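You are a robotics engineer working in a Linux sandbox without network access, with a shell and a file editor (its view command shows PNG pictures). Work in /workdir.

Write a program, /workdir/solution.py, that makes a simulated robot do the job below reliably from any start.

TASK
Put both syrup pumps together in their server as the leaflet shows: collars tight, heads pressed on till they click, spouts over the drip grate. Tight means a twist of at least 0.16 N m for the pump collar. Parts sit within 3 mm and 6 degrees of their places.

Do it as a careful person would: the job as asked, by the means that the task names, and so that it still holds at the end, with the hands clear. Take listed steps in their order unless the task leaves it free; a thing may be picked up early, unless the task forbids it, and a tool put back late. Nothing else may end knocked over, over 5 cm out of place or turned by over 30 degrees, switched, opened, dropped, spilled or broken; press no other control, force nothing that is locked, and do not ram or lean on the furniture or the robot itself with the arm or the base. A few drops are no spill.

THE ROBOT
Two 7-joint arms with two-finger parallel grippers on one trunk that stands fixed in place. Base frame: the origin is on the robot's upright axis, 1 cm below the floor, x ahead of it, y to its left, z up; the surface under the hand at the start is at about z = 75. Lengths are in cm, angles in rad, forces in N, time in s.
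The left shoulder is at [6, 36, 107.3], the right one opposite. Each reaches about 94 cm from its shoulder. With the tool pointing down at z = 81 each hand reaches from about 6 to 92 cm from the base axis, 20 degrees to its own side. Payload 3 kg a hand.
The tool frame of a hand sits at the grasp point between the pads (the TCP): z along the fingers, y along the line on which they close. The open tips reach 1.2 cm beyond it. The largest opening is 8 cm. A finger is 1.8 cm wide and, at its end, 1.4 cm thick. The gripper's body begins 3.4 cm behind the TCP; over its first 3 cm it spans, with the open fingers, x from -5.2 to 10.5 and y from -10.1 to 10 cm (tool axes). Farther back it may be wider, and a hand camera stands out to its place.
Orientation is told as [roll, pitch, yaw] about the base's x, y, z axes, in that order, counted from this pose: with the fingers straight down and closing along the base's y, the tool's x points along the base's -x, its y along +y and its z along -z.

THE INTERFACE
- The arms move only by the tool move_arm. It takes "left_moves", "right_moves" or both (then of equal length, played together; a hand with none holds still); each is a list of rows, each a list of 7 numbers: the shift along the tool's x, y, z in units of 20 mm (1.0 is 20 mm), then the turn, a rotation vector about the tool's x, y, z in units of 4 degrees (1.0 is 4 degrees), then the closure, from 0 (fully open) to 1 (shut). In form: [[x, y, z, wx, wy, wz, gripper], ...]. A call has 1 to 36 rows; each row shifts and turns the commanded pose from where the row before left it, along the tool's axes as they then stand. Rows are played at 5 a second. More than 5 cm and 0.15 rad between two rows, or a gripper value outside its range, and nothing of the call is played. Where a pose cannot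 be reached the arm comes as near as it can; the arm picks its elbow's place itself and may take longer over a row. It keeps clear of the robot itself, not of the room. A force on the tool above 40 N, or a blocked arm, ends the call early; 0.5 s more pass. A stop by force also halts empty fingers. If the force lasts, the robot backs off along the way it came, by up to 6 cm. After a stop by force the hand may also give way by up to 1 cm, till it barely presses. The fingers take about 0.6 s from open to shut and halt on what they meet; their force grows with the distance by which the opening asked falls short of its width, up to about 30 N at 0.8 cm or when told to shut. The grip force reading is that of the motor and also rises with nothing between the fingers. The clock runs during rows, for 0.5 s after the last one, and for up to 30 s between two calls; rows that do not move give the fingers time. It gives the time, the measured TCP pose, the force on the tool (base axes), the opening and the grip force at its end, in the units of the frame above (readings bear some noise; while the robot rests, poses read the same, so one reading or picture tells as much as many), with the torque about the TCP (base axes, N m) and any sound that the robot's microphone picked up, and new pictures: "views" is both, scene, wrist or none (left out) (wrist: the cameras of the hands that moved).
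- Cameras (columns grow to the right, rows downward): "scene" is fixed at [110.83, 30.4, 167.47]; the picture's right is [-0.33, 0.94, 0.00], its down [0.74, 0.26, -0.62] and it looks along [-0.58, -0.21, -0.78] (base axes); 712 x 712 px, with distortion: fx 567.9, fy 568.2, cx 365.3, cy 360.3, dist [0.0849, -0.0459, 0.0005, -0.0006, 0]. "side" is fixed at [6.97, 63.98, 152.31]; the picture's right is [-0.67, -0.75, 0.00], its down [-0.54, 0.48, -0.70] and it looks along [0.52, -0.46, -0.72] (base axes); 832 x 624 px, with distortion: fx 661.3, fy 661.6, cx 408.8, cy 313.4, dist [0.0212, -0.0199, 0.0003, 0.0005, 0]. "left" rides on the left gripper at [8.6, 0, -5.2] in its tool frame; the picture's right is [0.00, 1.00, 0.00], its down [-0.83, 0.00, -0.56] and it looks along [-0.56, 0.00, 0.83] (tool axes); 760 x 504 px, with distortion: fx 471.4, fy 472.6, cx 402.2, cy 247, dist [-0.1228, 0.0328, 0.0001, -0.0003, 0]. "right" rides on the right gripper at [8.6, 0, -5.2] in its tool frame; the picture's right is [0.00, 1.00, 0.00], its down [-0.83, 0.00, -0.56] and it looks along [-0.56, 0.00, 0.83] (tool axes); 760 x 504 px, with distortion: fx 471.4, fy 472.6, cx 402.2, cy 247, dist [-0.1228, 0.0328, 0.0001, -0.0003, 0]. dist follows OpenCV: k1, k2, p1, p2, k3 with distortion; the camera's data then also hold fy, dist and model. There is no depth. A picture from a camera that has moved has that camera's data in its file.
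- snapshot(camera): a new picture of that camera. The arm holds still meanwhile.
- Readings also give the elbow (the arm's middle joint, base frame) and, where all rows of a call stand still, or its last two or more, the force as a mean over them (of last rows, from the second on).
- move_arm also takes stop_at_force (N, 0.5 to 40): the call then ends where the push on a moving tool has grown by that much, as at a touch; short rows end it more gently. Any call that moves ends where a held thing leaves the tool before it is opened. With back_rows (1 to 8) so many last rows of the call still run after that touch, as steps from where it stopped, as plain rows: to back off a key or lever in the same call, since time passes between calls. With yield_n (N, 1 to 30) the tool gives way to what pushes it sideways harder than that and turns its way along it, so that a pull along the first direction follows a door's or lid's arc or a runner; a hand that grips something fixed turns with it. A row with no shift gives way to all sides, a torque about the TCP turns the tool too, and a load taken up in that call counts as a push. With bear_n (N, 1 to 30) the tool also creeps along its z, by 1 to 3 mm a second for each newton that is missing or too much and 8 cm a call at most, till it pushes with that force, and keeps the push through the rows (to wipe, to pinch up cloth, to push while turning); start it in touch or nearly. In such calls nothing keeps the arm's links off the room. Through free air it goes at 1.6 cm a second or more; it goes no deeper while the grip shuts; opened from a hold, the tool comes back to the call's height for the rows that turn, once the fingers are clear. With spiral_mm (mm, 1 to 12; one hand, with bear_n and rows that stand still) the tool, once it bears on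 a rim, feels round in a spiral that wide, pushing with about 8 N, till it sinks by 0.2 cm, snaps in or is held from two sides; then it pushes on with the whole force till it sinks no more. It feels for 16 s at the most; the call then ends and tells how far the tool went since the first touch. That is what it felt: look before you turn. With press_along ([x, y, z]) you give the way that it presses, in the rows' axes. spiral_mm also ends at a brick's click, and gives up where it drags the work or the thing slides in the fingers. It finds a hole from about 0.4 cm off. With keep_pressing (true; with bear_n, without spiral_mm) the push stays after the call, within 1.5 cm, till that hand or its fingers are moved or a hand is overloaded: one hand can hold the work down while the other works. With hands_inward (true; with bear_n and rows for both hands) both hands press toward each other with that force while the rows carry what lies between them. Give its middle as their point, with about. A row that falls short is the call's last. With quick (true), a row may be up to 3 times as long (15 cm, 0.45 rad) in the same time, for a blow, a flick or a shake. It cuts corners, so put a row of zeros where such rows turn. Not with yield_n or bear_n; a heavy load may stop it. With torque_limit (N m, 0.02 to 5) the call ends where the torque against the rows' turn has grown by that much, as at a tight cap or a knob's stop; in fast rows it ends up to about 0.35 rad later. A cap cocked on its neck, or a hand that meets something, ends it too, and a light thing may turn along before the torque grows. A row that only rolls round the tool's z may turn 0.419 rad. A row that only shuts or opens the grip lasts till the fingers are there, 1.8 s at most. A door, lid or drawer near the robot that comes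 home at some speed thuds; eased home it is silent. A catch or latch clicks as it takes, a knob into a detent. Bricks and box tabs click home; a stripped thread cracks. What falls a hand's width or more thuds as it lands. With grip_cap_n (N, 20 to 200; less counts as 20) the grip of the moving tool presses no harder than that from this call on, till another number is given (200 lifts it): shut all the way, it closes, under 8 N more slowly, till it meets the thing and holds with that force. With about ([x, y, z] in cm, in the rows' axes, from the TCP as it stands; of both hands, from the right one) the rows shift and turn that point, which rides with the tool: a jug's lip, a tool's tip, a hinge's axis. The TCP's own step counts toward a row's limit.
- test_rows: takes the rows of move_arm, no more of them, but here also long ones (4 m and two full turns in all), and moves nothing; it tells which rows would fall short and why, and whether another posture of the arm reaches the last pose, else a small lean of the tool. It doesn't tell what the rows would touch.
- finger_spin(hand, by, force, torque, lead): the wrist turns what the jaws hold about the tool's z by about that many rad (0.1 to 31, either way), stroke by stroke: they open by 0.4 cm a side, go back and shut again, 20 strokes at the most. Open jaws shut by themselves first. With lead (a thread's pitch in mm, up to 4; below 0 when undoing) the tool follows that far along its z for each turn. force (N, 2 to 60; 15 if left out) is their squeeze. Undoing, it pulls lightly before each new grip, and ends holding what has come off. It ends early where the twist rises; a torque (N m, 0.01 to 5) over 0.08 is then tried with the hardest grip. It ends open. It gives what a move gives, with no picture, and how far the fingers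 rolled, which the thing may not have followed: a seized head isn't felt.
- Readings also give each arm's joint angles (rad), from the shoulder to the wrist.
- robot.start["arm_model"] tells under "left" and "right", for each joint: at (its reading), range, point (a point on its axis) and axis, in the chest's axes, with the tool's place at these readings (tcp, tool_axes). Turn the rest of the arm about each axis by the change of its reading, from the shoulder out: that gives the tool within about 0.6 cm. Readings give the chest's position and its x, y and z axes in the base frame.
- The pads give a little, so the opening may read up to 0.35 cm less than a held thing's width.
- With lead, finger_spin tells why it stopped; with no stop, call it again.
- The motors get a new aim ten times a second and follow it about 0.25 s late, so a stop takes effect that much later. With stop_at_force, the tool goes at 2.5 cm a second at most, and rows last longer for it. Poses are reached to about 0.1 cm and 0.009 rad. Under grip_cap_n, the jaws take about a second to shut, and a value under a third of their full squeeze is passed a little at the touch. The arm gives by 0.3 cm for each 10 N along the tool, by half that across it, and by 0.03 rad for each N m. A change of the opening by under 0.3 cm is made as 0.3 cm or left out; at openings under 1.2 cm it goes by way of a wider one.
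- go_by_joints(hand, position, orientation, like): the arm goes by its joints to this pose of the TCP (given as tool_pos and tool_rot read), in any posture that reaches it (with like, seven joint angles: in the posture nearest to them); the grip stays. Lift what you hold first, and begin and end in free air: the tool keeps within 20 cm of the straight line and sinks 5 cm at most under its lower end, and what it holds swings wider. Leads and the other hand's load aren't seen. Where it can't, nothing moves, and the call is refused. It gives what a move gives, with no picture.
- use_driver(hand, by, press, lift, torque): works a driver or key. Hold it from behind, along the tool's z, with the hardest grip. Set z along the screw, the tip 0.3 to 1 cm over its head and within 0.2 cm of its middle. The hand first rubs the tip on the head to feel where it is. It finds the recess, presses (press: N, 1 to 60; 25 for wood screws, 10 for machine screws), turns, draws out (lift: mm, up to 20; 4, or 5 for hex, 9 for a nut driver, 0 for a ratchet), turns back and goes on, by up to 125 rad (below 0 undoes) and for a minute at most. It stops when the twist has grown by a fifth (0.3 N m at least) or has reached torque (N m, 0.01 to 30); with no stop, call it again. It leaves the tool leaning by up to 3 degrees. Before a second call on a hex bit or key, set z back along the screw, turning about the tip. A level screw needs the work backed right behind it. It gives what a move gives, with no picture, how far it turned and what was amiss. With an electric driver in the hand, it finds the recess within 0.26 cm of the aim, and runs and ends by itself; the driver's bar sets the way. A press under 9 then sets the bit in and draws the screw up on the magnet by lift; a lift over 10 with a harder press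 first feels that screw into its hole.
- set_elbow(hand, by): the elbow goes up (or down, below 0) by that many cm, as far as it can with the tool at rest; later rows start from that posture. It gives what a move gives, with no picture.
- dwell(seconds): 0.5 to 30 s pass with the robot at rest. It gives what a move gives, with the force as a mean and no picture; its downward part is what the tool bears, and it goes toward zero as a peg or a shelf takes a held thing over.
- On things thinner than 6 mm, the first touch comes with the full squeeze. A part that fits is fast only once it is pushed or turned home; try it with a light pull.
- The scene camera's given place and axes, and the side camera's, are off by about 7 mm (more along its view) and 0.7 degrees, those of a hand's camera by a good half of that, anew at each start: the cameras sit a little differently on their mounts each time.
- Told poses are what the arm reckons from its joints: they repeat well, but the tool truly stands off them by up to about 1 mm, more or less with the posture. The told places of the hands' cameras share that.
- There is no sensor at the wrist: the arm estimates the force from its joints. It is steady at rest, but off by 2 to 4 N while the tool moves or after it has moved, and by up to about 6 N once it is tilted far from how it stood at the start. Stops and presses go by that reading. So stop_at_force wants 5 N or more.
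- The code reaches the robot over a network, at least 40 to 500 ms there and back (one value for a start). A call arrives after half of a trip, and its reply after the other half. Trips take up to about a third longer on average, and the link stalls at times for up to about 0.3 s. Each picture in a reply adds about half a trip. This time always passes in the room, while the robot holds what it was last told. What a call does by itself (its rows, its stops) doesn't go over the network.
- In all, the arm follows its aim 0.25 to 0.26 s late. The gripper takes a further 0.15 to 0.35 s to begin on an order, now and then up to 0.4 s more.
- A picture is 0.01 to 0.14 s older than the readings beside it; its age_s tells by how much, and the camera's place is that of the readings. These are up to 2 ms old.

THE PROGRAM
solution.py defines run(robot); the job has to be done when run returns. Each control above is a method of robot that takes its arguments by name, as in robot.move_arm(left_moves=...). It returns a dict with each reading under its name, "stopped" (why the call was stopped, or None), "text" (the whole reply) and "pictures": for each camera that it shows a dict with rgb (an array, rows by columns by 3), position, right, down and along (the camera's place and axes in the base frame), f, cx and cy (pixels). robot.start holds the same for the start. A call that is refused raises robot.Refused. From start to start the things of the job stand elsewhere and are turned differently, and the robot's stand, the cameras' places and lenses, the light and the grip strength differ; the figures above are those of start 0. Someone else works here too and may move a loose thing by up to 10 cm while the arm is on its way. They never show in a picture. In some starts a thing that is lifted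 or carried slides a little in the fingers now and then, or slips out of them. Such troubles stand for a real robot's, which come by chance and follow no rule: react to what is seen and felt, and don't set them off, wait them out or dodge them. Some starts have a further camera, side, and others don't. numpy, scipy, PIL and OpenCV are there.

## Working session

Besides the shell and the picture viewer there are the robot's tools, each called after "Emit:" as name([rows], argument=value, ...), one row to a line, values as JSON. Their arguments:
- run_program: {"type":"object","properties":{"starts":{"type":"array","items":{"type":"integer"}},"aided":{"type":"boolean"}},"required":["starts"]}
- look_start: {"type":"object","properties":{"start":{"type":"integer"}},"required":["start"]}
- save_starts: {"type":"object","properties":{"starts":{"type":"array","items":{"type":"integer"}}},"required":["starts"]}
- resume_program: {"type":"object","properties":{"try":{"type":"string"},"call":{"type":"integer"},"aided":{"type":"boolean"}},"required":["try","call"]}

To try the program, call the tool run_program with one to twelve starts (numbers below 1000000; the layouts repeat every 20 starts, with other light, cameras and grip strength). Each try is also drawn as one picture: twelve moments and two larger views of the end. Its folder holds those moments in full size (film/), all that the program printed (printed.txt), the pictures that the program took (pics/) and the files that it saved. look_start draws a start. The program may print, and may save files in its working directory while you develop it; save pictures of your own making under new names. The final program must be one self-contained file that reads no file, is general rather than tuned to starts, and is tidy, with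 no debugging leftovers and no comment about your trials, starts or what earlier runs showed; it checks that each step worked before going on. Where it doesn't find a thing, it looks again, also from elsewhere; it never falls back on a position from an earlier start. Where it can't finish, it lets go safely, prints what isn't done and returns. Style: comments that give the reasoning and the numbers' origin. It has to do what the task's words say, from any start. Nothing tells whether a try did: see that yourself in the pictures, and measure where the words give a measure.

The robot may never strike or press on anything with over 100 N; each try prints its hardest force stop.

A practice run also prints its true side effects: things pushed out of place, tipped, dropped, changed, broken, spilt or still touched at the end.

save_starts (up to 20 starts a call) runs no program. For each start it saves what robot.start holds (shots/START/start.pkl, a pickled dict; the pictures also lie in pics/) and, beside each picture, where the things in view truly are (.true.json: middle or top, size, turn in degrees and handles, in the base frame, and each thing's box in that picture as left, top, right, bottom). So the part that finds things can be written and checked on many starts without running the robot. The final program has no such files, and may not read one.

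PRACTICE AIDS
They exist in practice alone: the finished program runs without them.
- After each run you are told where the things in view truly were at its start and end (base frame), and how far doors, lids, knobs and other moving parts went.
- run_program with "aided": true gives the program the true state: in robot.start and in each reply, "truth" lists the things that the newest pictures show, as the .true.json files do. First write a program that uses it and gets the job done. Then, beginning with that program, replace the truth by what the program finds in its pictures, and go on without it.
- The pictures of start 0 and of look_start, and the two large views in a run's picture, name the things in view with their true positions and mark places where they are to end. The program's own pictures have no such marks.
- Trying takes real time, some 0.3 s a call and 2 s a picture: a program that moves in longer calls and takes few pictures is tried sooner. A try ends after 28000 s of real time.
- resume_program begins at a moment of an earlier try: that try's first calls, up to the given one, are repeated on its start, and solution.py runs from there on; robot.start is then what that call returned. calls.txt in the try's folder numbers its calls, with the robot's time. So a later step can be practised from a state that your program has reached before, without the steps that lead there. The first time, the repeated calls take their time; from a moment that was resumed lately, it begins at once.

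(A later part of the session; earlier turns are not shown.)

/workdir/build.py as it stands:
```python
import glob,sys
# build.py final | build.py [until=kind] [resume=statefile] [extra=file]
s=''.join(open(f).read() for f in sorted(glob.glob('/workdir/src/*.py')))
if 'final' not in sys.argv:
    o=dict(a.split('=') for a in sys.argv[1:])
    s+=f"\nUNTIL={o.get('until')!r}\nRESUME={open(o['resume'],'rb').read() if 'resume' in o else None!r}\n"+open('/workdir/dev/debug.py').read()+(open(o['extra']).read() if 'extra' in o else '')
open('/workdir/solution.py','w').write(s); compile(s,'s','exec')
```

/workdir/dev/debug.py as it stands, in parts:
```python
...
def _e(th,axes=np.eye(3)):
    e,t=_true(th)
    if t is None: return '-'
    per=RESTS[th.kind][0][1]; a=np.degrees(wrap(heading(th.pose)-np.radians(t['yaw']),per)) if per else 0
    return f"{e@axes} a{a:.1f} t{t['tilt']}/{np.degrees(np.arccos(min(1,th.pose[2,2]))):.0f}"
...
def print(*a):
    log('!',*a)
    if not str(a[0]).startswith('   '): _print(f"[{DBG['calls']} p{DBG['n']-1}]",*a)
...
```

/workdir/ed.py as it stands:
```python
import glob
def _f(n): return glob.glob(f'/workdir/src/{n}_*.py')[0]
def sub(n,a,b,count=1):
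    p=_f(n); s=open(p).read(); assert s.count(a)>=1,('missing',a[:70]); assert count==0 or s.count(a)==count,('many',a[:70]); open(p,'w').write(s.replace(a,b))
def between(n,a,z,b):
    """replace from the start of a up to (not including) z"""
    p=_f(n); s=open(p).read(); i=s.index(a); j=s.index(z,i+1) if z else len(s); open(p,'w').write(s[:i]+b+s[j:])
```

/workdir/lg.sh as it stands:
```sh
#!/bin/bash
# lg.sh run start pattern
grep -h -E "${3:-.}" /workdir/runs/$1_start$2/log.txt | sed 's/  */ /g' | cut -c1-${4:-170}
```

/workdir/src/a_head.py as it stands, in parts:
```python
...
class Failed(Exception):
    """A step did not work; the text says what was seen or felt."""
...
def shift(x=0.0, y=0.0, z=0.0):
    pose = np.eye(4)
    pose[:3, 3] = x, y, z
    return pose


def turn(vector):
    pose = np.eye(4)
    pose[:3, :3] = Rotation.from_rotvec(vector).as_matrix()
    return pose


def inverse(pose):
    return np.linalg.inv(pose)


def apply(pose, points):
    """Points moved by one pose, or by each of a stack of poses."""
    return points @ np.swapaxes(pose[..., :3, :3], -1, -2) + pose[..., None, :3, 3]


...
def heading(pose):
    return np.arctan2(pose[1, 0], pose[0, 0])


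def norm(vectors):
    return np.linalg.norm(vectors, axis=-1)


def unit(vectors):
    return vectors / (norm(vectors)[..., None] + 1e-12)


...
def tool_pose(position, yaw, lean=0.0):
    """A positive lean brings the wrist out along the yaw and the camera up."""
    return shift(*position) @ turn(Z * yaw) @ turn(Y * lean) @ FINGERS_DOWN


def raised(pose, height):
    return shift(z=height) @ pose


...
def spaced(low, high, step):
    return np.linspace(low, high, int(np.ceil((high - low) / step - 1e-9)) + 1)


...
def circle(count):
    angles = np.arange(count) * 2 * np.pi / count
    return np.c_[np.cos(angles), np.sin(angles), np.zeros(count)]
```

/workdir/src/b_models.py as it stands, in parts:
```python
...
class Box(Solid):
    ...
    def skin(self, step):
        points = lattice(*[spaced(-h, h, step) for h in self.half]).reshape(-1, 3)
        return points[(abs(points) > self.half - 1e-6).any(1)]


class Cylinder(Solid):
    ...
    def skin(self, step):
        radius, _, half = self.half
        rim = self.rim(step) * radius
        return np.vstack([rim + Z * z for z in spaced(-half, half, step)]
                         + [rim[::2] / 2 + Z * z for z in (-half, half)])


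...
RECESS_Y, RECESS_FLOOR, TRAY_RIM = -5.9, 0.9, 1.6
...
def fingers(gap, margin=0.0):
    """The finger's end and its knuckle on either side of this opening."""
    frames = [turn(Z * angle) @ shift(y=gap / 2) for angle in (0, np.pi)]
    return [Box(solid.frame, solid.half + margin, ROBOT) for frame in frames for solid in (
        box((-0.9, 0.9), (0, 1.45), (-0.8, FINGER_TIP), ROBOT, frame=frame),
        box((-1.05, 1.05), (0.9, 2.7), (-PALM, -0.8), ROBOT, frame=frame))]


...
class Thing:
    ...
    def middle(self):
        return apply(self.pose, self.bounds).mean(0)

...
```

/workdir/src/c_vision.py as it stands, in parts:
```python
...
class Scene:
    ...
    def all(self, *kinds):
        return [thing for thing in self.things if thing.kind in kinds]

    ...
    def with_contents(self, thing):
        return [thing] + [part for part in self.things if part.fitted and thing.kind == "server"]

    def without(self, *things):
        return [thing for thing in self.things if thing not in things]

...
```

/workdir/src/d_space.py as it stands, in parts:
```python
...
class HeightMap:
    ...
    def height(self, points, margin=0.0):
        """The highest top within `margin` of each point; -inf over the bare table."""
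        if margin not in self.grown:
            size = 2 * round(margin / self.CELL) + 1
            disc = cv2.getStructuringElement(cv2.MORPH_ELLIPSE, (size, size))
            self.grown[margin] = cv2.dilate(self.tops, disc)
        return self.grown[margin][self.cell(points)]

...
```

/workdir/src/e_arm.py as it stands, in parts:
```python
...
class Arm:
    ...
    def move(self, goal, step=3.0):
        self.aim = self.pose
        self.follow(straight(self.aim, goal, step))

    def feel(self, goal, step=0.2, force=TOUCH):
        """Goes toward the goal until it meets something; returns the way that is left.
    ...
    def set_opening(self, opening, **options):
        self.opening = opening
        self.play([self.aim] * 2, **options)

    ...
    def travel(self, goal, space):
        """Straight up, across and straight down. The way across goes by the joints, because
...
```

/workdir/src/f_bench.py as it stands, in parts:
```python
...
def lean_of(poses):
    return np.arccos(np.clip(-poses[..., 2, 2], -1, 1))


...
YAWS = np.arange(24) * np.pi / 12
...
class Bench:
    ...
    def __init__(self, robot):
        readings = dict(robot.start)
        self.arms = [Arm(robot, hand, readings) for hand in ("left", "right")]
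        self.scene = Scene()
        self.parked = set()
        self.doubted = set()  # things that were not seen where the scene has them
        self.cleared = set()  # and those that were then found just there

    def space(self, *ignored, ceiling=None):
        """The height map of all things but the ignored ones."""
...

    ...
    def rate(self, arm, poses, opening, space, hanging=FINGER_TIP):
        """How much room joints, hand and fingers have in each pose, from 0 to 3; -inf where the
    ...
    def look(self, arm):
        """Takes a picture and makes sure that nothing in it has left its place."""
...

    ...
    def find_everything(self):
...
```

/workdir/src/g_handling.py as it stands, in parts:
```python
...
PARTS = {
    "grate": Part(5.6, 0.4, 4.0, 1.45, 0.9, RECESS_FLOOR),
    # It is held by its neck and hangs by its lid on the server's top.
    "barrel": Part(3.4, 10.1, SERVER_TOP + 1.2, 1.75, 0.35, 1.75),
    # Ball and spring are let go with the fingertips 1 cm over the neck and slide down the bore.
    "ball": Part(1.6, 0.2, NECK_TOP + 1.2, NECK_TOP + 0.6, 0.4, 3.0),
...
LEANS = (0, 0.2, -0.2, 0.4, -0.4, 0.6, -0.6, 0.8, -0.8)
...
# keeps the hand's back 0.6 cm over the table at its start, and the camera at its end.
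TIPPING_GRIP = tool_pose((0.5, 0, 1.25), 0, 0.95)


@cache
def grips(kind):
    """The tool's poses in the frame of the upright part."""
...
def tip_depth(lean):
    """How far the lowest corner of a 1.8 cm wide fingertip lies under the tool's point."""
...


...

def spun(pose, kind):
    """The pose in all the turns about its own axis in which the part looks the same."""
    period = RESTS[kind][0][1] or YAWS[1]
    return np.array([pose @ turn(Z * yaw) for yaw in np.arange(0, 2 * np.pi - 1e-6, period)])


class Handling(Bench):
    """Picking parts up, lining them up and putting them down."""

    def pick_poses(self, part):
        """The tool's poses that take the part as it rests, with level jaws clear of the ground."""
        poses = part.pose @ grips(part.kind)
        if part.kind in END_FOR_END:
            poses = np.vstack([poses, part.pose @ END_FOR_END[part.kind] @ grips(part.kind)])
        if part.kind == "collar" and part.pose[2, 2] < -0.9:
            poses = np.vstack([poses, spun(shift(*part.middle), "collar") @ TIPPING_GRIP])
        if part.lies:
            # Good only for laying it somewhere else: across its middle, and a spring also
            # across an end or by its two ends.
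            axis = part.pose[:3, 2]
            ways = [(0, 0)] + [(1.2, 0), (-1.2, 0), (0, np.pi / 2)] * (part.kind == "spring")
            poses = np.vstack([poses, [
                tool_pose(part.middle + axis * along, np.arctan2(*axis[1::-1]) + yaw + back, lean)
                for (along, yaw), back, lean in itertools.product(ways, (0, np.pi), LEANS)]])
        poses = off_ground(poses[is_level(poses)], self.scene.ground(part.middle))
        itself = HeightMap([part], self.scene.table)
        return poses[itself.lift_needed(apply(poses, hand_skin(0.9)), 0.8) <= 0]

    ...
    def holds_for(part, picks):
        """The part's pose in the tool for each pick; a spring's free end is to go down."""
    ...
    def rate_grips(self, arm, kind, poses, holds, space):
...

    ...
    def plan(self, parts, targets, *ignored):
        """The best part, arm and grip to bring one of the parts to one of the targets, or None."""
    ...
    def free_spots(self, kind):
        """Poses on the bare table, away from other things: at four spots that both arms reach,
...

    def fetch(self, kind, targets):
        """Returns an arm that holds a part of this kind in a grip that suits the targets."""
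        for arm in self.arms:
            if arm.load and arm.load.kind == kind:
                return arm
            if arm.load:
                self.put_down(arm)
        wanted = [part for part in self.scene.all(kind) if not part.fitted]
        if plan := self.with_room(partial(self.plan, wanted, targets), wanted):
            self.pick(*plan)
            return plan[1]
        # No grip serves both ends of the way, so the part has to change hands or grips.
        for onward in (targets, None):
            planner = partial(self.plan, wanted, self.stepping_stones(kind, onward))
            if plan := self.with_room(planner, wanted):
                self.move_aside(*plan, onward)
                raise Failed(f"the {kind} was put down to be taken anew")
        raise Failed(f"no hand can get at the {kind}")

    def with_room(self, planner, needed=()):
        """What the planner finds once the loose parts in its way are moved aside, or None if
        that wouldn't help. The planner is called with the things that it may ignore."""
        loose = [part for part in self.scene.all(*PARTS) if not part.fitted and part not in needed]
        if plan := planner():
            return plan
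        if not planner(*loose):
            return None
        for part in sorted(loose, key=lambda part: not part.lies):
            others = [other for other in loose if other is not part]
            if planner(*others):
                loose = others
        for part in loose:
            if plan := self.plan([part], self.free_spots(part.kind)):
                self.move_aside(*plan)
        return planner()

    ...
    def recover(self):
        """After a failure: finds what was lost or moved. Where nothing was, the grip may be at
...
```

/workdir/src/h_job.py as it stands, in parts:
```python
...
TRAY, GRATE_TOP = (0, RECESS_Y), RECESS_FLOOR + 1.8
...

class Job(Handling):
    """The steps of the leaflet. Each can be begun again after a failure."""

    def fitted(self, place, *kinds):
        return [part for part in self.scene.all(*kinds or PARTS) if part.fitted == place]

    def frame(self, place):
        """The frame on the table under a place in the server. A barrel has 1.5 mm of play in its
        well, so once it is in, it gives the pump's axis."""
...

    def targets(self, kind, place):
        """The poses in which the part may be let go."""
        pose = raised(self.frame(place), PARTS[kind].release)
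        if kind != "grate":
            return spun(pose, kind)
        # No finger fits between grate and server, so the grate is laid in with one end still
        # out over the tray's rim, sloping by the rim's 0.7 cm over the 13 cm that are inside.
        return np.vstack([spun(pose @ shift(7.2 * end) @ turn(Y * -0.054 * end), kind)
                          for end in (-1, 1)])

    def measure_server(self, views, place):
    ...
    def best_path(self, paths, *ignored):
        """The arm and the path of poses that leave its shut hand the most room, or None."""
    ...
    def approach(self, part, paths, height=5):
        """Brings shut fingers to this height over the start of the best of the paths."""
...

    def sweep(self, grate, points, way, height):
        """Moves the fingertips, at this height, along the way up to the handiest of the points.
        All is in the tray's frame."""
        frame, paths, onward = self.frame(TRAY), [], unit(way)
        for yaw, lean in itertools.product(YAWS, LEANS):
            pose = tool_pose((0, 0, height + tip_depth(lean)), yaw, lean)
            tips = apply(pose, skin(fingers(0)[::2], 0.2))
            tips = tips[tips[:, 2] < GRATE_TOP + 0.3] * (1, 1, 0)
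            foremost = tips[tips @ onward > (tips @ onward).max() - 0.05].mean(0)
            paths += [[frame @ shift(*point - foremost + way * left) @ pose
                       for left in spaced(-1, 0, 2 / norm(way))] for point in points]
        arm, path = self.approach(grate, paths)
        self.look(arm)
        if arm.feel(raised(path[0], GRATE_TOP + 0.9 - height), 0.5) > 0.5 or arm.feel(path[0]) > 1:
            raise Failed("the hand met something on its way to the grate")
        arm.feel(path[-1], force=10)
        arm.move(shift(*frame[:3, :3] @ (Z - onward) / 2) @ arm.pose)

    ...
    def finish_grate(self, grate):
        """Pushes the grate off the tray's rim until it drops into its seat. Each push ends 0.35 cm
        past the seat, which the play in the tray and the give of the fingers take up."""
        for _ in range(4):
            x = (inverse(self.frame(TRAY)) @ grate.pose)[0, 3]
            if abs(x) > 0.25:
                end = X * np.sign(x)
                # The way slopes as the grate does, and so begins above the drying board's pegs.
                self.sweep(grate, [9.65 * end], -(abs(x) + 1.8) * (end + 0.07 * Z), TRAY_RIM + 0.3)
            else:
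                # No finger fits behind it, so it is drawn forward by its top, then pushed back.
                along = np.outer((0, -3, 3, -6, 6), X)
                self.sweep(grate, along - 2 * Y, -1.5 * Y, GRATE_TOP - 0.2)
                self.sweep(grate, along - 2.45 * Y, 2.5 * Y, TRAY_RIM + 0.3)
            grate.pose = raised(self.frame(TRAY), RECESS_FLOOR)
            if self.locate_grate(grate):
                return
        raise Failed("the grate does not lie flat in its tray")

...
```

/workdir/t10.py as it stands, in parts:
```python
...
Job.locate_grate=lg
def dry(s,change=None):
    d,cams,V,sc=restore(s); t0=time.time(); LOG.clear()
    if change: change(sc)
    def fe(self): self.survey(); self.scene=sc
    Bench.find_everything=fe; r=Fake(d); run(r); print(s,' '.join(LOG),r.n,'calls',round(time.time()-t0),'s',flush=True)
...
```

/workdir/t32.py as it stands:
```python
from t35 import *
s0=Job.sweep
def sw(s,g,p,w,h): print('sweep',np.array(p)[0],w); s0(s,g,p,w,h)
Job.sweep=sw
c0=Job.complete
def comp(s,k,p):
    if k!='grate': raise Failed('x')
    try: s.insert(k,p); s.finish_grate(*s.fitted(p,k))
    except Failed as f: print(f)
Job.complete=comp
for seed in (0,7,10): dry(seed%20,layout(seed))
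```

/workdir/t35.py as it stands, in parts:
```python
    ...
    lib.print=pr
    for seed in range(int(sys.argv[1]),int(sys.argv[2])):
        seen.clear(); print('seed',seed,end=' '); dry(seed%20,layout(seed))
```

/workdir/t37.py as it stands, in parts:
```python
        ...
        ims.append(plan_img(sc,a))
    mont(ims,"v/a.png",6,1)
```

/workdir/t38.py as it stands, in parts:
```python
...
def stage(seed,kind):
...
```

View /workdir/v/a.png

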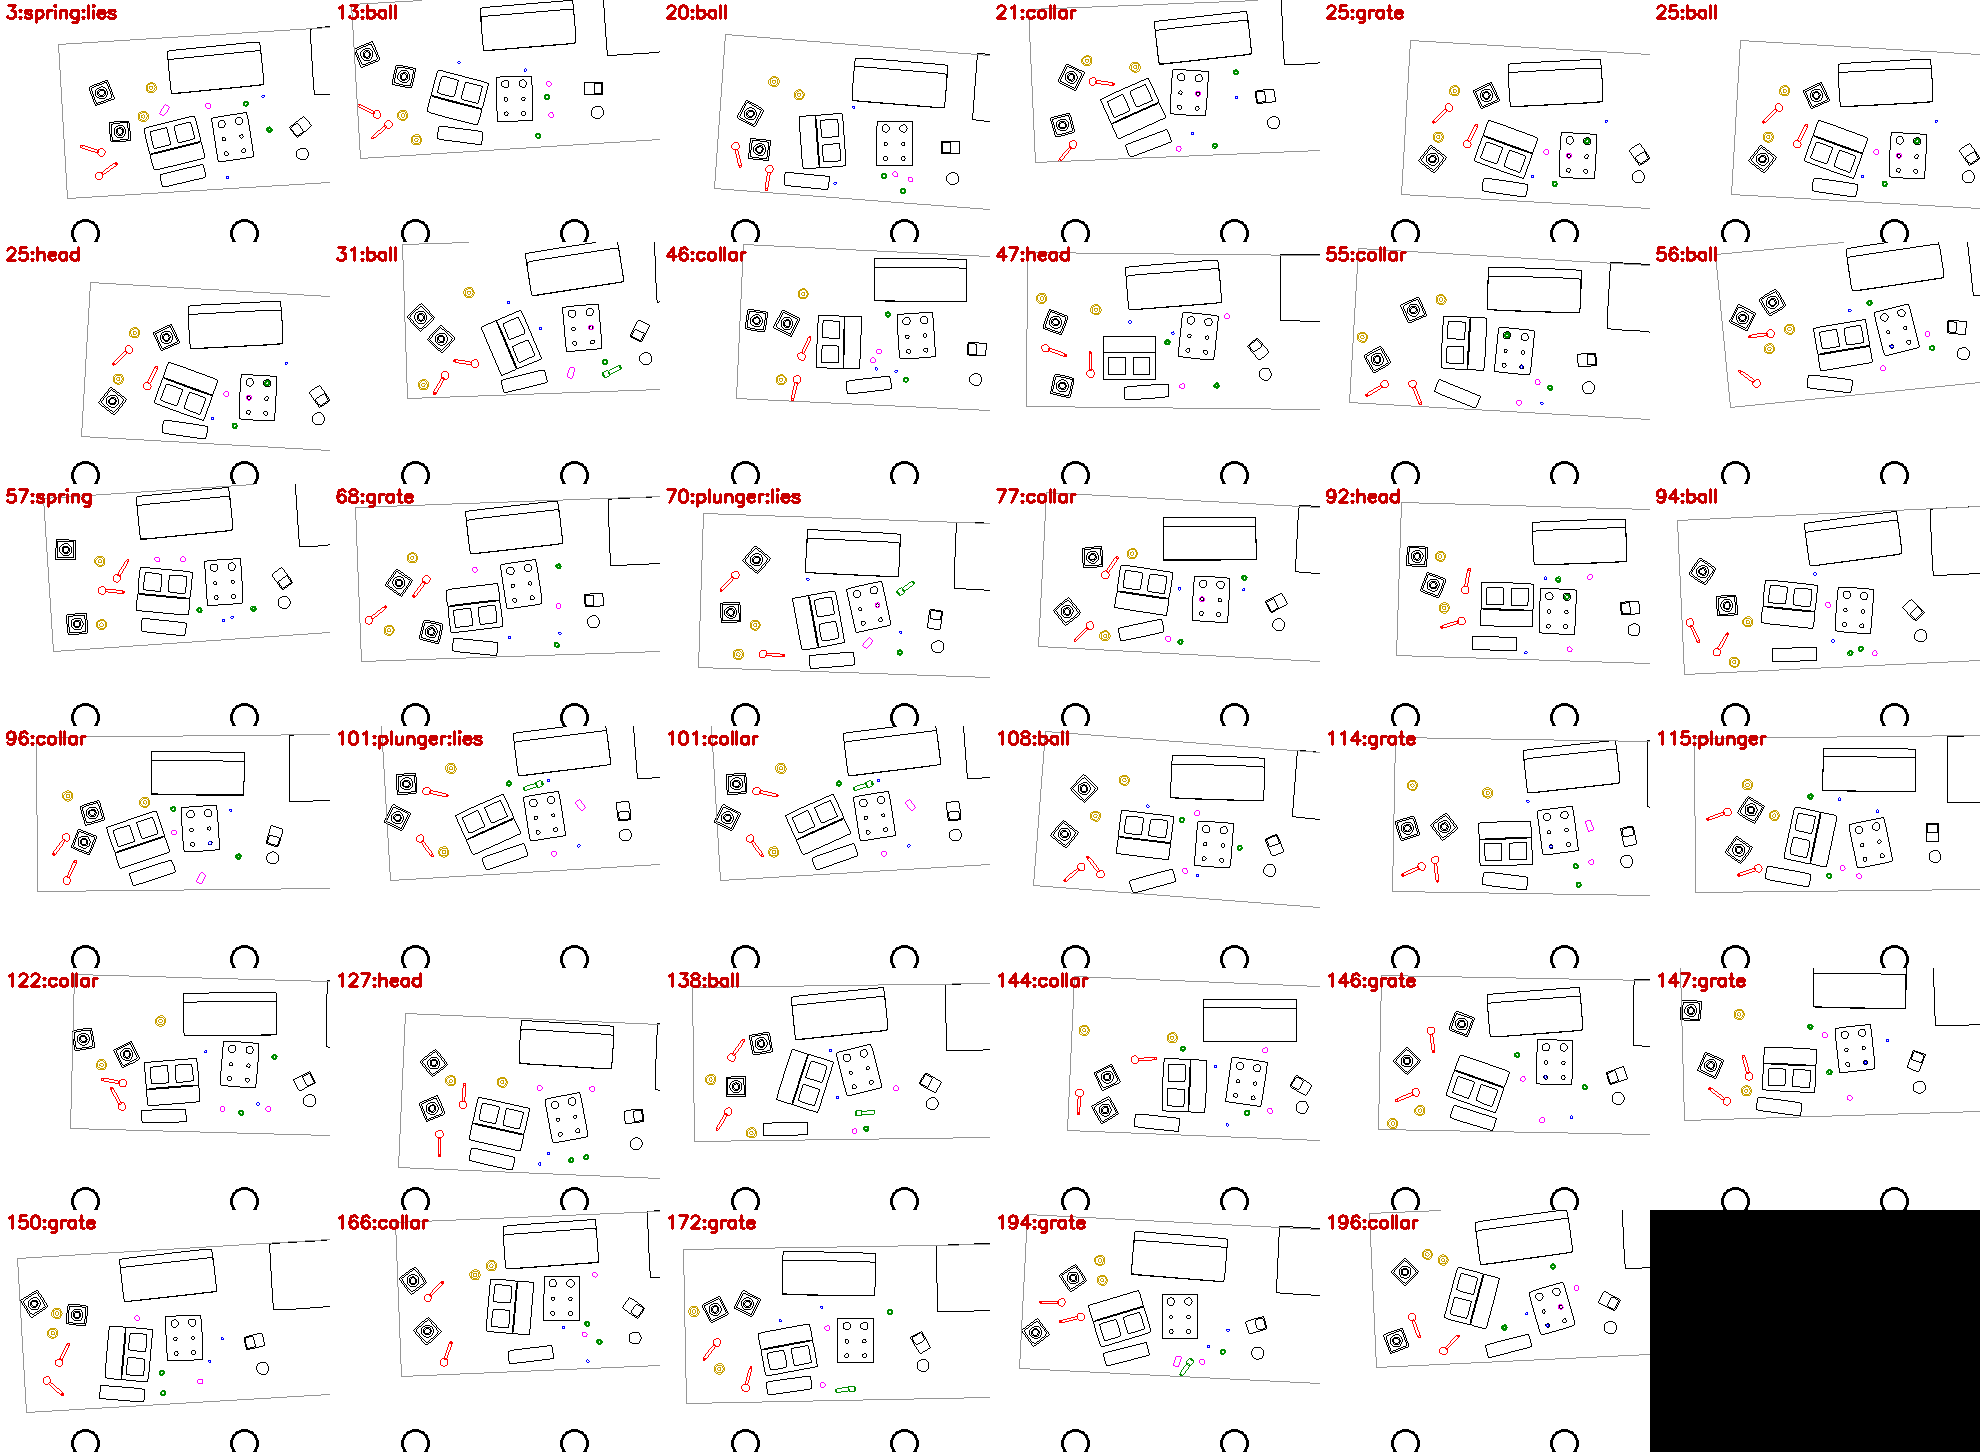

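```bash
cd /workdir && cat > t40.py <<'E'
from t38 import *
from scipy.spatial import cKDTree
def able(job,p,P=None):
    sp=job.space(*job.scene.all(p.kind)); P=job.pick_poses(p) if P is None else P; H=job.holds_for(p,P)
    return any(np.isfinite(job.rate_grips(a,p.kind,P,H,sp)).any() for a in job.arms)
for a in sys.argv[1:]:
    seed,kind=a.split(':')[:2]; job,sc=stage(int(seed),kind)
    for p in sc.all(kind):
        if able(job,p): continue
        T=sc.things; sc.things=[t for t in T if not t.fitted]; early=able(job,p); sc.things=T
        Y0,L0=lib.YAWS,lib.LEANS; lib.YAWS=np.arange(48)*np.pi/24; lib.LEANS=tuple(np.arange(-.9,.95,.1)); grips.cache_clear(); fine=able(job,p); lib.YAWS,lib.LEANS=Y0,L0; grips.cache_clear()
        sv=sc.server; G=sc.with_contents(sv); P0=[t.pose for t in G]; big=cKDTree(np.vstack([apply(t.pose,skin(t.solids,1))[:,:2] for t in sc.all('board','leaflet')+[p]]))
        def moved(x,y):
            M=P0[0]@shift(x,y)@inverse(P0[0])
            for t,q in zip(G,P0): t.pose=M@q
            r=big.query(apply(sv.pose,skin(sv.solids,1))[:,:2])[0].min()>.7 and able(job,p)
            for t,q in zip(G,P0): t.pose=q
            return '#' if r else '.'
        s=[''.join(moved(*(d*r)[:2]) for d in circle(4)) for r in (2,4.3)]; dg=''.join(moved(*(d*4.3)[:2]) for d in circle(8)[1::2])
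        print(a.ljust(17),p.middle[:2].round(),'early'*early,'fine'*fine,'server',*s,'diag',dg,flush=True)
E
export OMP_NUM_THREADS=1 OPENBLAS_NUM_THREADS=1; set -- $(cat hard.txt); (python3 t40.py ${@:1:18} > /tmp/a.txt 2>&1 & python3 t40.py ${@:19} > /tmp/b.txt 2>&1; wait); cat /tmp/a.txt /tmp/b.txt | cut -c1-150
```

```text
3:spring:lies     [62.  0.]   server ...# ...# diag ..##
13:ball           [84. 16.]   server ...# ...# diag ..##
20:ball           [ 63. -13.]  fine server #..# #..# diag ..##
21:collar         [82.  9.]   server ...# ...# diag ..#.
25:grate          [27. -9.]   server ...# #..# diag ..##
25:ball           [ 32. -21.]   server #..# ##.# diag #..#
25:head           [50.  6.]   server ..## .### diag .##.
31:ball           [85. -6.]   server .... .... diag ....
46:collar         [88. 10.]  fine server ..## ..## diag ..##
47:head           [56. 29.]  fine server ..## ..## diag ..#.
55:collar         [86. 20.] early fine server ...# ..## diag ..##
56:ball           [ 81. -16.]  fine server ...# ...# diag ..##
57:spring         [78.  4.]   server ...# ...# diag ..##
68:grate          [38.  9.]   server ...# #..# diag ...#
70:plunger:lies   [ 65. -37.]   server .... .... diag ....
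77:collar         [80. 10.] early  server #.#. #..# diag ..##
92:head           [68.  8.]  fine server ##.# .#.# diag ..#.
94:ball           [71. -0.]   server ..#. ..## diag ..#.
96:collar         [77.  9.] early  server .... ...# diag ..##
101:plunger:lies  [ 85. -17.]   server .... .... diag ....
101:collar        [93. 20.]   server .... .... diag ....
108:ball          [76.  3.]   server .... ...# diag ..##
114:grate         [42. -9.]   server ...# #..# diag ...#
115:plunger       [80.  2.]  fine server ..#. ..## diag .##.
122:collar        [88.  2.]   server .... .... diag ....
127:head          [54. 14.]  fine server #..# ##.# diag #..#
138:ball          [75. -2.]   server #... #... diag #..#
144:collar        [80. -8.] early fine server ..#. .### diag .##.
146:grate         [44.  5.]   server #... #... diag ...#
147:grate         [49. 16.]   server ..#. ..## diag .###
150:grate         [28. 19.]   server .... .#.# diag ..#.
166:collar        [87.  2.]   server .... .... diag ....
172:grate         [32. 16.]   server .... ...# diag ....
194:grate         [46. 13.]   server ..#. ..## diag ..#.
196:collar        [89. 19.]  fine server .... ...# diag ..##
196:collar        [92. 26.]  fine server ...# ..## diag ..##
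```

```bash
cd /workdir && rm -rf src_bak2 && cp -r src src_bak2 && python3 - <<'E'
from ed import *
# scene: move a thing with its contents
sub('c','''    def without(self, *things):''','''    def displace(self, thing, way):
        for part in self.with_contents(thing):
            part.pose = shift(*way) @ part.pose

    def without(self, *things):''')
sub('f','''        self.cleared = set()  # and those that were then found just there
''','''        self.cleared = set()  # and those that were then found just there
        self.slid = np.zeros(3)  # how far the robot has pushed the server in all
''')
sub('g','''TIPPING_GRIP = tool_pose((0.5, 0, 1.25), 0, 0.95)
''','''TIPPING_GRIP = tool_pose((0.5, 0, 1.25), 0, 0.95)
# Where and which way the server is pushed so that it slides straight: in line with its weight,
# at the tray's front or just under the top of the other three walls.
SERVER_FACES = (((0, -9.7, 0.4), Y), ((0, 9.7, 9.7), -Y), ((-11.8, 2, 9.7), X), ((11.8, 2, 9.7), -X))
''')
sub('g','''def spun(pose, kind):''','''def pushing(point, way, depth):
    """The tool's poses in which shut fingers, going this way with their tips at the point's height,
    meet a thing there that reaches `depth` up along them."""
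    poses, onward = [], unit(way)
    for yaw, lean in itertools.product(YAWS, LEANS):
        pose = tool_pose(Z * tip_depth(lean), yaw, lean)
        tips = apply(pose, skin(fingers(0)[::2], 0.2))
        tips = tips[tips[:, 2] < depth] * (1, 1, 0)
        foremost = tips[tips @ onward > (tips @ onward).max() - 0.05].mean(0)
        poses.append(shift(*point - foremost) @ pose)
    return np.array(poses)


def spun(pose, kind):''')
sub('g','''    def pick_poses(self, part):''','''    def loose(self, *kinds):
        return [part for part in self.scene.all(*kinds or PARTS) if not part.fitted]

    def pick_poses(self, part):''')
sub('g','''    def fetch(self, kind, targets):''','''    def plan_slide(self, parts, *ignored):
        """Arm, start and way of a push on the server that frees one of the parts, or None."""
        server, space = self.scene.server, self.space(*ignored)
        others = self.space(*self.scene.with_contents(server), *ignored)
        outline = apply(server.pose, skin(server.solids, 0.9))
        for length, (point, onward) in itertools.product((4, 2), SERVER_FACES):
            way = server.pose[:3, :3] @ onward * length
            # The task lets a thing end 5 cm out of place.
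            if norm(self.slid + way) > 4.5 or np.isfinite(others.height(outline + way, 0.8)).any():
                continue
            self.scene.displace(server, way)
            helps = self.plan(parts, self.free_spots(parts[0].kind), *self.loose())
            later = self.space(*ignored)
            self.scene.displace(server, -way)
            starts = server.pose @ pushing(point - onward, onward, 1.5)
            for arm in self.arms if helps else ():
                scores = (self.rate(arm, starts, 0, space) - lean_of(starts)
                          + self.rate(arm, shift(*way) @ starts, 0, later))
                if np.isfinite(scores.max()):
                    return arm, starts[scores.argmax()], way
        return None

    def slide_server(self, arm, start, way):
        """Pushes the server along the way with shut fingers, which start 1 cm from its wall."""
        self.travel(arm, raised(start, 5))
        arm.set_opening(0)
        self.look(arm)
        if arm.feel(start, 0.5) > 0.5:
            raise Failed("the hand met something on its way to the server")
        way = way - unit(way) * arm.feel(shift(*way + unit(way)) @ start, force=25)
        self.slid += way
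        self.scene.displace(self.scene.server, way)
        self.doubted.add(self.scene.server)
        arm.move(shift(*way) @ start)

    def fetch(self, kind, targets):''')
sub('g','''        wanted = [part for part in self.scene.all(kind) if not part.fitted]
''','''        wanted = self.loose(kind)
''')
sub('g','''        raise Failed(f"no hand can get at the {kind}")
''','''        if plan := self.with_room(partial(self.plan_slide, wanted), wanted):
            self.slide_server(*plan)
            raise Failed(f"the server was pushed away from the {kind}")
        raise Failed(f"no hand can get at the {kind}")
''')
sub('g','''        loose = [part for part in self.scene.all(*PARTS) if not part.fitted and part not in needed]
''','''        loose = [part for part in self.loose() if part not in needed]
''')
between('h','    def sweep(self, grate','        arm, path = self.approach(grate, paths)','''    def sweeps(self, points, way, height):
        """The paths that move the fingertips, at this height, along the way up to one of the
        points. All is in the tray's frame."""
        ends = np.vstack([pushing(point + Z * height, way, GRATE_TOP + 0.3 - height)
                          for point in points])
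        steps = [shift(*way * left) for left in spaced(-1, 0, 2 / norm(way))]
        return self.frame(TRAY) @ steps @ ends[:, None]

    def sweep(self, grate, points, way, height):
''')
sub('h','        arm, path = self.approach(grate, paths)\n','        arm, path = self.approach(grate, self.sweeps(points, way, height))\n')
sub('h','arm.move(shift(*frame[:3, :3] @ (Z - onward) / 2) @ arm.pose)','arm.move(shift(*self.frame(TRAY)[:3, :3] @ (Z - unit(way)) / 2) @ arm.pose)')
sub('h','''                end = X * np.sign(x)
                # The way slopes as the grate does, and so begins above the drying board's pegs.
                self.sweep(grate, [9.65 * end], -(abs(x) + 1.8) * (end + 0.07 * Z), TRAY_RIM + 0.3)
''','''                self.sweep(grate, *lengthwise_push(x))
''')
sub('h','''class Job(Handling):''','''def lengthwise_push(x):
    """End point, way and height of the push on a grate that lies this far along from its seat.
    The way slopes as the grate does, and so begins above the drying board's pegs."""
    end = X * np.sign(x)
    return [9.65 * end], -(abs(x) + 1.8) * (end + 0.07 * Z), TRAY_RIM + 0.3


class Job(Handling):''')
sub('h','''        return np.vstack([spun(pose @ shift(7.2 * end) @ turn(Y * -0.054 * end), kind)
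                          for end in (-1, 1)])
''','''        # That has to be an end from which a hand can then push it home.
        ends = [end for end in (-1, 1)
                if self.best_path(self.sweeps(*lengthwise_push(7.2 * end)), *self.loose())]
        return np.vstack([spun(pose @ shift(7.2 * end) @ turn(Y * -0.054 * end), kind)
                          for end in ends or (-1, 1)])
''')
s=open('t10.py').read()
s=s.replace("def dry(","Handling.seek=lambda s,t:0; sl0=Handling.slide_server\ndef sl(s,a,st,w): LOG.append(f'SLIDE{w[:2].round()}'); sl0(s,a,st,w)\nHandling.slide_server=sl\ndef dry(")
open('t10.py','w').write(s)
s=open('t35.py').read()
s=s.replace("for seed in range(int(sys.argv[1]),int(sys.argv[2])):","for seed in [k for a in sys.argv[1:] for k in (range(*map(int,a.split('-'))) if '-' in a else [int(a)])]:").replace("dry(seed%20,","dry(0,")
open('t35.py','w').write(s)
E
export OMP_NUM_THREADS=1 OPENBLAS_NUM_THREADS=1; python3 build.py; (python3 t35.py 3 13 20 21 25 47 > /tmp/a.txt 2>&1 & python3 t35.py 57 68 77 92 94 114 > /tmp/b.txt 2>&1; wait); cat /tmp/a.txt /tmp/b.txt | cut -c1-200
```

```text
seed 3     spring: the server was pushed away from the spring
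0 graL0.2 barL0.0 barL0.0 balR0.0 balL0.4 sprR0.0 SLIDE[-4. -1.] sprL0.4 pluR0.0 pluR0.0 colL0.0 [r17] colR0.2 [l17] heaR0.0 heaR0.2 372 calls 47 s
seed 13     ball: the server was pushed away from the ball
0 graL0.4 barL0.0 barL0.4 balR0.6 SLIDE[-4.  1.] balL0.2 sprL0.2 sprR0.0 pluL0.0 pluR0.0 colL0.0 [l15] colL0.2 [l17] heaL0.0 heaL0.0 371 calls 43 s
seed 20     ball: the server was pushed away from the ball
0 graR0.2 barL0.0 barR0.0 balL0.0 SLIDE[-0.  4.] balL0.0 sprR0.4 sprR0.4 pluL0.4 pluR0.6 colL0.0 [r18] colL0.0 [l16] heaR0.0 heaL0.2 382 calls 44 s
seed 21     collar: the server was pushed away from the collar
0 graR0.4 barL0.0 barL0.0 balL0.0 balR0.0 sprR0.0 sprL0.0 pluL0.0 pluR0.0 colL0.0 [l12] SLIDE[-4. -2.] colL0.2 [l13] heaL0.0 heaL0.2 352 calls 44 s
seed 25     grate: the server was pushed away from the grate
0 SLIDE[ 4. -1.] graR0.4 barR0.0 barR0.0 balR0.0 balL0.6 sprL0.2 sprL0.2 pluR0.0 pluL0.6 colL0.0 [l17] colR0.0 [r17] heaL0.0 heaR0.6 377 calls 45 s
seed 47     head: the server was pushed away from the head
0 graL0.2 barL0.0 barL0.0 balL0.0 balR0.2 sprR0.0 sprL0.0 pluL0.0 pluL0.0 colL0.0 [l17] colL0.2 [l15] heaL0.0 SLIDE[4. 0.] heaR0.2 363 calls 42 s
seed 57     spring: the server was pushed away from the spring
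0 graR0.2 barL0.0 barL0.0 balL0.0 balL0.2 sprR0.2 SLIDE[-4.  0.] sprL0.0 pluR0.0 pluR0.0 colR0.0 [l14] colL0.0 [r13] heaL0.0 heaL0.0 357 calls 44 s
seed 68     grate: the server was pushed away from the grate
0 SLIDE[4. 0.] graL0.4 barL0.0 barR0.0 balL0.0 balL0.2 sprL0.0 sprR0.0 pluR0.0 pluL0.0 colL0.0 [l17] colL0.2 [l13] heaL0.0 heaL0.0 361 calls 45 s
seed 77     collar: the server was pushed away from the collar
0 graR0.4 barL0.0 barL0.0 balR0.0 balL0.8 sprL0.0 sprR0.0 pluR0.0 pluL0.0 colR0.0 [l12] SLIDE[-4.  1.] colL0.0 [l16] heaR0.0 heaL0.4 370 calls 45 s
seed 92     head: the server was pushed away from the head
0 graL0.2 barL0.0 barL0.0 balL0.0 pluR0.0 balR0.2 sprR0.0 sprR0.2 pluR0.0 pluR0.0 colR0.0 [r18] colL0.0 [r15] heaR0.0 SLIDE[ 4. -0.] heaR0.4 374 calls 48 s
seed 94     ball: the server was pushed away from the ball
0 graL0.4 barL0.0 barL0.0 balL0.0 SLIDE[-4.  0.] balL0.0 sprL0.0 sprR0.2 pluL0.0 pluL0.0 colL0.0 [l16] colL0.6 [l17] heaL0.2 heaL0.2 359 calls 43 s
seed 114     grate: the server was pushed away from the grate
0 SLIDE[4. 0.] graR0.4 barL0.0 barL0.0 balR0.0 balR0.0 sprR0.2 sprR0.6 pluR0.0 pluR0.0 colL0.2 [r15] colL0.4 [r17] heaR0.0 heaR0.0 367 calls 42 s
```

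```bash
cd /workdir && ls runs/025_start7/state* | tr '\n' ' '; cat > dev/x8.py <<'E'
def run(robot):
    global SERVER_FACES
    job=Job(robot); job.find_everything(); F=SERVER_FACES
    for k in (1,0,2,3):
        SERVER_FACES=[F[k]]; w=job.loose('head')
        try:
            plan=job.with_room(partial(job.plan_slide,w),w)
            if not plan: print('no plan',k); continue
            print('plan',k,plan[0].hand,lean_of(plan[1]),plan[2]); job.slide_server(*plan); p=job.scene.server.pose; job.recover()
            print(job.slid,(inverse(p)@job.scene.server.pose)[:3,3],np.degrees(heading(inverse(p)@job.scene.server.pose)),_e(job.scene.server))
        except Failed as f: print(f); job.recover()
E
python3 build.py resume=runs/025_start7/state337.pkl extra=dev/x8.py
```

```text
runs/025_start7/state120.pkl runs/025_start7/state149.pkl runs/025_start7/state177.pkl runs/025_start7/state204.pkl runs/025_start7/state234.pkl runs/025_start7/state264.pkl runs/025_start7/state299.pkl runs/025_start7/state337.pkl runs/025_start7/state454.pkl runs/025_start7/state48.pkl runs/025_start7/state560.pkl runs/025_start7/state596.pkl runs/025_start7/state88.pkl 
```

Emit:
resume_program(try="025_start7", call=337, aided=true)

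```text
start 7: the program ran to its end; ended at 744 s after 88 calls; force stops 0; side effects: none; picture: runs/034_start7/film.png
truly, at the start (base frame, cm): syrup server middle [54.1, 4.2, 79.7], turned -92.0 degrees; drip grate middle [35.4, 0.0, 75.0], turned -96.0 degrees; pump barrel middle [69.9, 23.5, 79.9], turned 108.0 degrees; valve ball middle [50.7, -35.2, 74.9], turned 172.0 degrees; pump spring middle [44.2, -11.5, 76.3], turned -167.0 degrees; pump plunger middle [58.4, -24.7, 79.3], turned 88.0 degrees; pump barrel middle [72.8, 38.2, 79.9], turned 152.0 degrees; valve ball middle [52.3, -39.1, 74.9], turned -140.0 degrees; pump spring middle [63.6, -36.2, 75.2], turned -158.0 degrees; pump plunger middle [35.1, -30.9, 78.5], turned -130.0 degrees; pump collar middle [72.1, -0.9, 75.2], turned -170.0 degrees; pump head middle [46.5, 32.3, 75.4], turned 157.0 degrees; pump collar middle [56.8, 23.9, 75.2], turned -17.0 degrees; pump head middle [36.4, 33.6, 75.4], turned 14.0 degrees; drying board middle [54.3, -24.3, 75.1], turned -97.0 degrees; syrup pump leaflet middle [85.7, -25.5, 87.3], turned -93.0 degrees
truly, at the end (base frame, cm): syrup server middle [54.1, 4.0, 79.7], turned -93.0 degrees; drip grate middle [48.2, 4.4, 75.9], turned -93.0 degrees; pump barrel middle [58.1, 9.3, 81.7], turned 87.0 degrees; pump plunger middle [58.1, 9.3, 88.2], turned 116.0 degrees; pump barrel middle [57.5, -1.8, 81.7], turned 177.0 degrees; pump plunger middle [57.5, -1.8, 88.2], turned -135.0 degrees; pump collar middle [72.1, -0.9, 75.2], turned -170.0 degrees; pump head middle [46.5, 32.3, 75.4], turned 157.0 degrees; pump collar middle [56.8, 23.9, 75.2], turned -17.0 degrees; pump head middle [36.4, 33.6, 75.4], turned 14.0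 degrees; breakfast box right front ear middle [37.2, -72.4, 74.2], turned to -0.0 degrees (shut 90.0, open 0.0); breakfast box right side middle [36.8, -84.1, 74.2], turned to 0.0 degrees (shut 90.0, open 0.0); applesauce cup middle [41.9, -54.9, 75.8], turned -92.0 degrees
truly, parts that move: breakfast box right front ear turns from 90 (shut) to 0 (open) degrees: -0 at the start, -0 to -0 on the way, -0 at the end; breakfast box right side turns from 90 (shut) to 0 (open) degrees: 0 at the start, 0 to 0 on the way, 0 at the end
[2 p1] plan 1 left 0.19999999999999946 [-4.    0.13  0.  ]
[23 p5] [-3.42  0.11  0.  ] [-0.12  0.09  0.  ] -0.39693393739406807 [ 0.07  0.01 -0.15] a-0.3 t0/0
[23 p5] plan 0 left 0.4000000000000005 [ 4.   -0.16  0.  ]
[46 p9] [ 0.2  -0.03  0.  ] [ 0.09 -0.05  0.  ] -0.5179990333272104 [ 0.04 -0.02 -0.15] a0.2 t0/0
[46 p9] plan 2 left 0.2000000000000006 [-0.19 -4.    0.  ]
[67 p13] [ 0.04 -3.32  0.  ] [-0.05 -0.07  0.  ] 0.1944390032044515 [ 0.01  0.05 -0.15] a0.4 t0/0
[67 p13] plan 3 left 0.19999999999999946 [0.18 4.   0.  ]
[88 p17] [ 0.18 -0.25  0.  ] [ 0.01 -0.12  0.  ] -0.7688859076187523 [ 0.04  0.01 -0.15] a-0.3 t0/0
```

```bash
cd /workdir && ./lg.sh 034 7 'stop25' 200
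```

```text
[10 p2] . l stop25 z 11.14 off [0.57 0.01 0.09] F [14. -1. -2.1] gap 0.0 
[30 p6] . l stop25 z 1.84 off [-3.54 0.23 -0.01] F [-0.9 -0.2 1.5] gap 0.0 STOP 12/25 
[31 p6] . l stop25 z 1.92 off [-2.69 0.14 0.07] F [-2.2 -1.3 1.9] gap 0.0 STOP 9 /18 
[32 p6] . l stop25 z 1.91 off [-1.15 0.12 0.06] F [-1.7 -1.8 0.9] gap 0.0 STOP 13/14 
[33 p6] . l stop25 z 1.93 off [-0.37 0.1 0.08] F [-12. -0.1 2.1] gap 0.0 
[53 p10] . l stop25 z 11.04 off [ 0.23 0.69 -0.01] F [ 2. 17.7 -1.5] gap 0.0 
[74 p14] . l stop25 z 11.17 off [-0.31 -0.91 0.12] F [ -1.5 -18. -1.9] gap 0.0 
```

```bash
cd /workdir && export OMP_NUM_THREADS=1 OPENBLAS_NUM_THREADS=1; (python3 t35.py 200-260 > /tmp/a.txt 2>&1 & python3 t35.py 260-320 > /tmp/b.txt 2>&1; wait); cat /tmp/a.txt /tmp/b.txt | grep -E '^seed.*:|^ ' | cut -c1-100
```

```text
Still running in the background as job /tmp/bash_jobs.1000/43886b3ad56d (pid 8663).
```

```bash
cd /workdir && grep -E 'stop25' runs/034_start7/log.txt | cut -c1-300 | sed -n 2,4p; sed -n 360,372p runs/034_start7/calls.txt | cut -c1-260; grep -c calls /tmp/a.txt /tmp/b.txt
```

```text
[30 p6]   . l  stop25 z 1.84 off [-3.54  0.23 -0.01] F [-0.9 -0.2  1.5] gap 0.0  STOP 12/25 
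[31 p6]   . l  stop25 z 1.92 off [-2.69  0.14  0.07] F [-2.2 -1.3  1.9] gap 0.0  STOP 9 /18 
[32 p6]   . l  stop25 z 1.91 off [-1.15  0.12  0.06] F [-1.7 -1.8  0.9] gap 0.0  STOP 13/14 
360 601.1 s snapshot
361 614.4 s go_by_joints
362 616.2 s move_arm
363 617.6 s move_arm
364 618.8 s dwell
365 618.9 s snapshot
366 621.7 s move_arm
367 624.8 s move_arm
368 627.3 s move_arm
369 630.6 s move_arm
370 632.4 s move_arm
371 633.2 s move_arm
372 634.7 s move_arm
/tmp/a.txt:19
/tmp/b.txt:25
```

```bash
cd /workdir && sleep 200; grep -c calls /tmp/a.txt /tmp/b.txt; cat /tmp/a.txt /tmp/b.txt | grep -E '^seed.*:|^ |Trace' | cut -c1-80
```

```text
/tmp/a.txt:60
/tmp/b.txt:60
seed 205     grate: no hand has room at the grate
    Stopped: the grate could not be fitted. Not done: grate, barrel, barrel, bal
seed 206     collar: no hand can get at the collar
    Stopped: the collar could not be fitted. Not done: collar, head, head.
seed 215     collar: no hand can get at the collar
    Stopped: the collar could not be fitted. Not done: collar, head, head.
seed 216     collar: no hand can get at the collar
    Stopped: the collar could not be fitted. Not done: collar, head, head.
seed 218     ball: no hand can get at the ball
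    Stopped: the ball could not be fitted. Not done: ball, spring, spring, plung
seed 219     ball: the server was pushed away from the ball
seed 223     spring: the server was pushed away from the spring
    plunger: no hand can get at the plunger
    Stopped: the plunger could not be fitted. Not done: plunger, collar, collar,
seed 227     grate: no hand has room at the grate
    Stopped: the grate could not be fitted. Not done: grate, barrel, barrel, bal
seed 232     grate: the server was pushed away from the grate
seed 236     collar: no hand can get at the collar
    Stopped: the collar could not be fitted. Not done: collar, head, head.
seed 244     ball: no hand can get at the ball
    Stopped: the ball could not be fitted. Not done: ball, spring, spring, plung
seed 250     grate: the server was pushed away from the grate
seed 254     ball: the server was pushed away from the ball
seed 260     spring: no hand can get at the spring
    Stopped: the spring could not be fitted. Not done: spring, plunger, plunger,
seed 262     ball: the server was pushed away from the ball
seed 268     grate: the server was pushed away from the grate
    grate: no hand has room at the grate
    Stopped: the grate could not be fitted. Not done: grate, barrel, barrel, bal
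seed 271     ball: the server was pushed away from the ball
seed 274     collar: no hand can get at the collar
    Stopped: the collar could not be fitted. Not done: collar, head, head.
seed 283     ball: the server was pushed away from the ball
seed 300     collar: the server was pushed away from the collar
seed 304     ball: the server was pushed away from the ball
seed 311     grate: the server was pushed away from the grate
seed 314     grate: the server was pushed away from the grate
seed 317     grate: no hand has room at the grate
    Stopped: the grate could not be fitted. Not done: grate, barrel, barrel, bal
```

```bash
cd /workdir && sed -i 's/force=25)/force=33)/' src/g_handling.py; L="206:collar 215:collar 216:collar 236:collar 274:collar 218:ball 244:ball 223:plunger 260:spring"; python3 t38.py $L | grep -E 'all 0 r.*all 0' | sed 's/+hand0/h0/g; s/+hand/h/g; s/+fore/f/g; s/+tips/t/g; s/ all 0//g'; sed -i 's/k=2.2/k=2.6/; s/png",6,1/png",5,1/' t37.py; python3 t37.py $L 205:sw 227:sw 268:sw 317:sw; sed -i 's/(0,7,10): dry(seed%20,/(205,227,317): dry(0,/' t32.py; python3 t32.py | grep -E 'sweep|room'
```

```text
206:collar [92. 15.] 216 room 102 l: ik 3 h0 0 h 0 f 0 t 0 r: ik 0 h0 0 h 0 f 0 t 0
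215:collar [92.  4.] 216 room 63 l: ik 0 h0 0 h 0 f 0 t 0 r: ik 0 h0 0 h 0 f 0 t 0
216:collar [90. 16.] 216 room 133 l: ik 13 h0 4 h 4 f 0 t 0 r: ik 0 h0 0 h 0 f 0 t 0
236:collar [92. 10.] 216 room 155 l: ik 0 h0 0 h 0 f 0 t 0 r: ik 0 h0 0 h 0 f 0 t 0
274:collar [92. 12.] 216 room 144 l: ik 0 h0 0 h 0 f 0 t 0 r: ik 0 h0 0 h 0 f 0 t 0
218:ball [87.  1.] 216 room 0 l: ik 11 h0 0 h 0 f 0 t 0 r: ik 3 h0 0 h 0 f 0 t 0
244:ball [61. -2.] 216 room 0 l: ik 153 h0 0 h 0 f 0 t 0 r: ik 159 h0 0 h 0 f 0 t 0
223:plunger [84. -3.] 216 room 10 l: ik 26 h0 0 h 0 f 0 t 0 r: ik 38 h0 0 h 0 f 0 t 0
260:spring [85.  7.] 216 room 12 l: ik 40 h0 0 h 0 f 0 t 0 r: ik 0 h0 0 h 0 f 0 t 0
sweep [-9.65 -0.   -0.  ] [ 9.   -0.   -0.63]
sweep [ 0. -2.  0.] [-0.  -1.5 -0. ]
no hand has room at the grate
sweep [-9.65 -0.   -0.  ] [ 9.   -0.   -0.63]
no hand has room at the grate
sweep [-9.65 -0.   -0.  ] [ 9.   -0.   -0.63]
no hand has room at the grate
```

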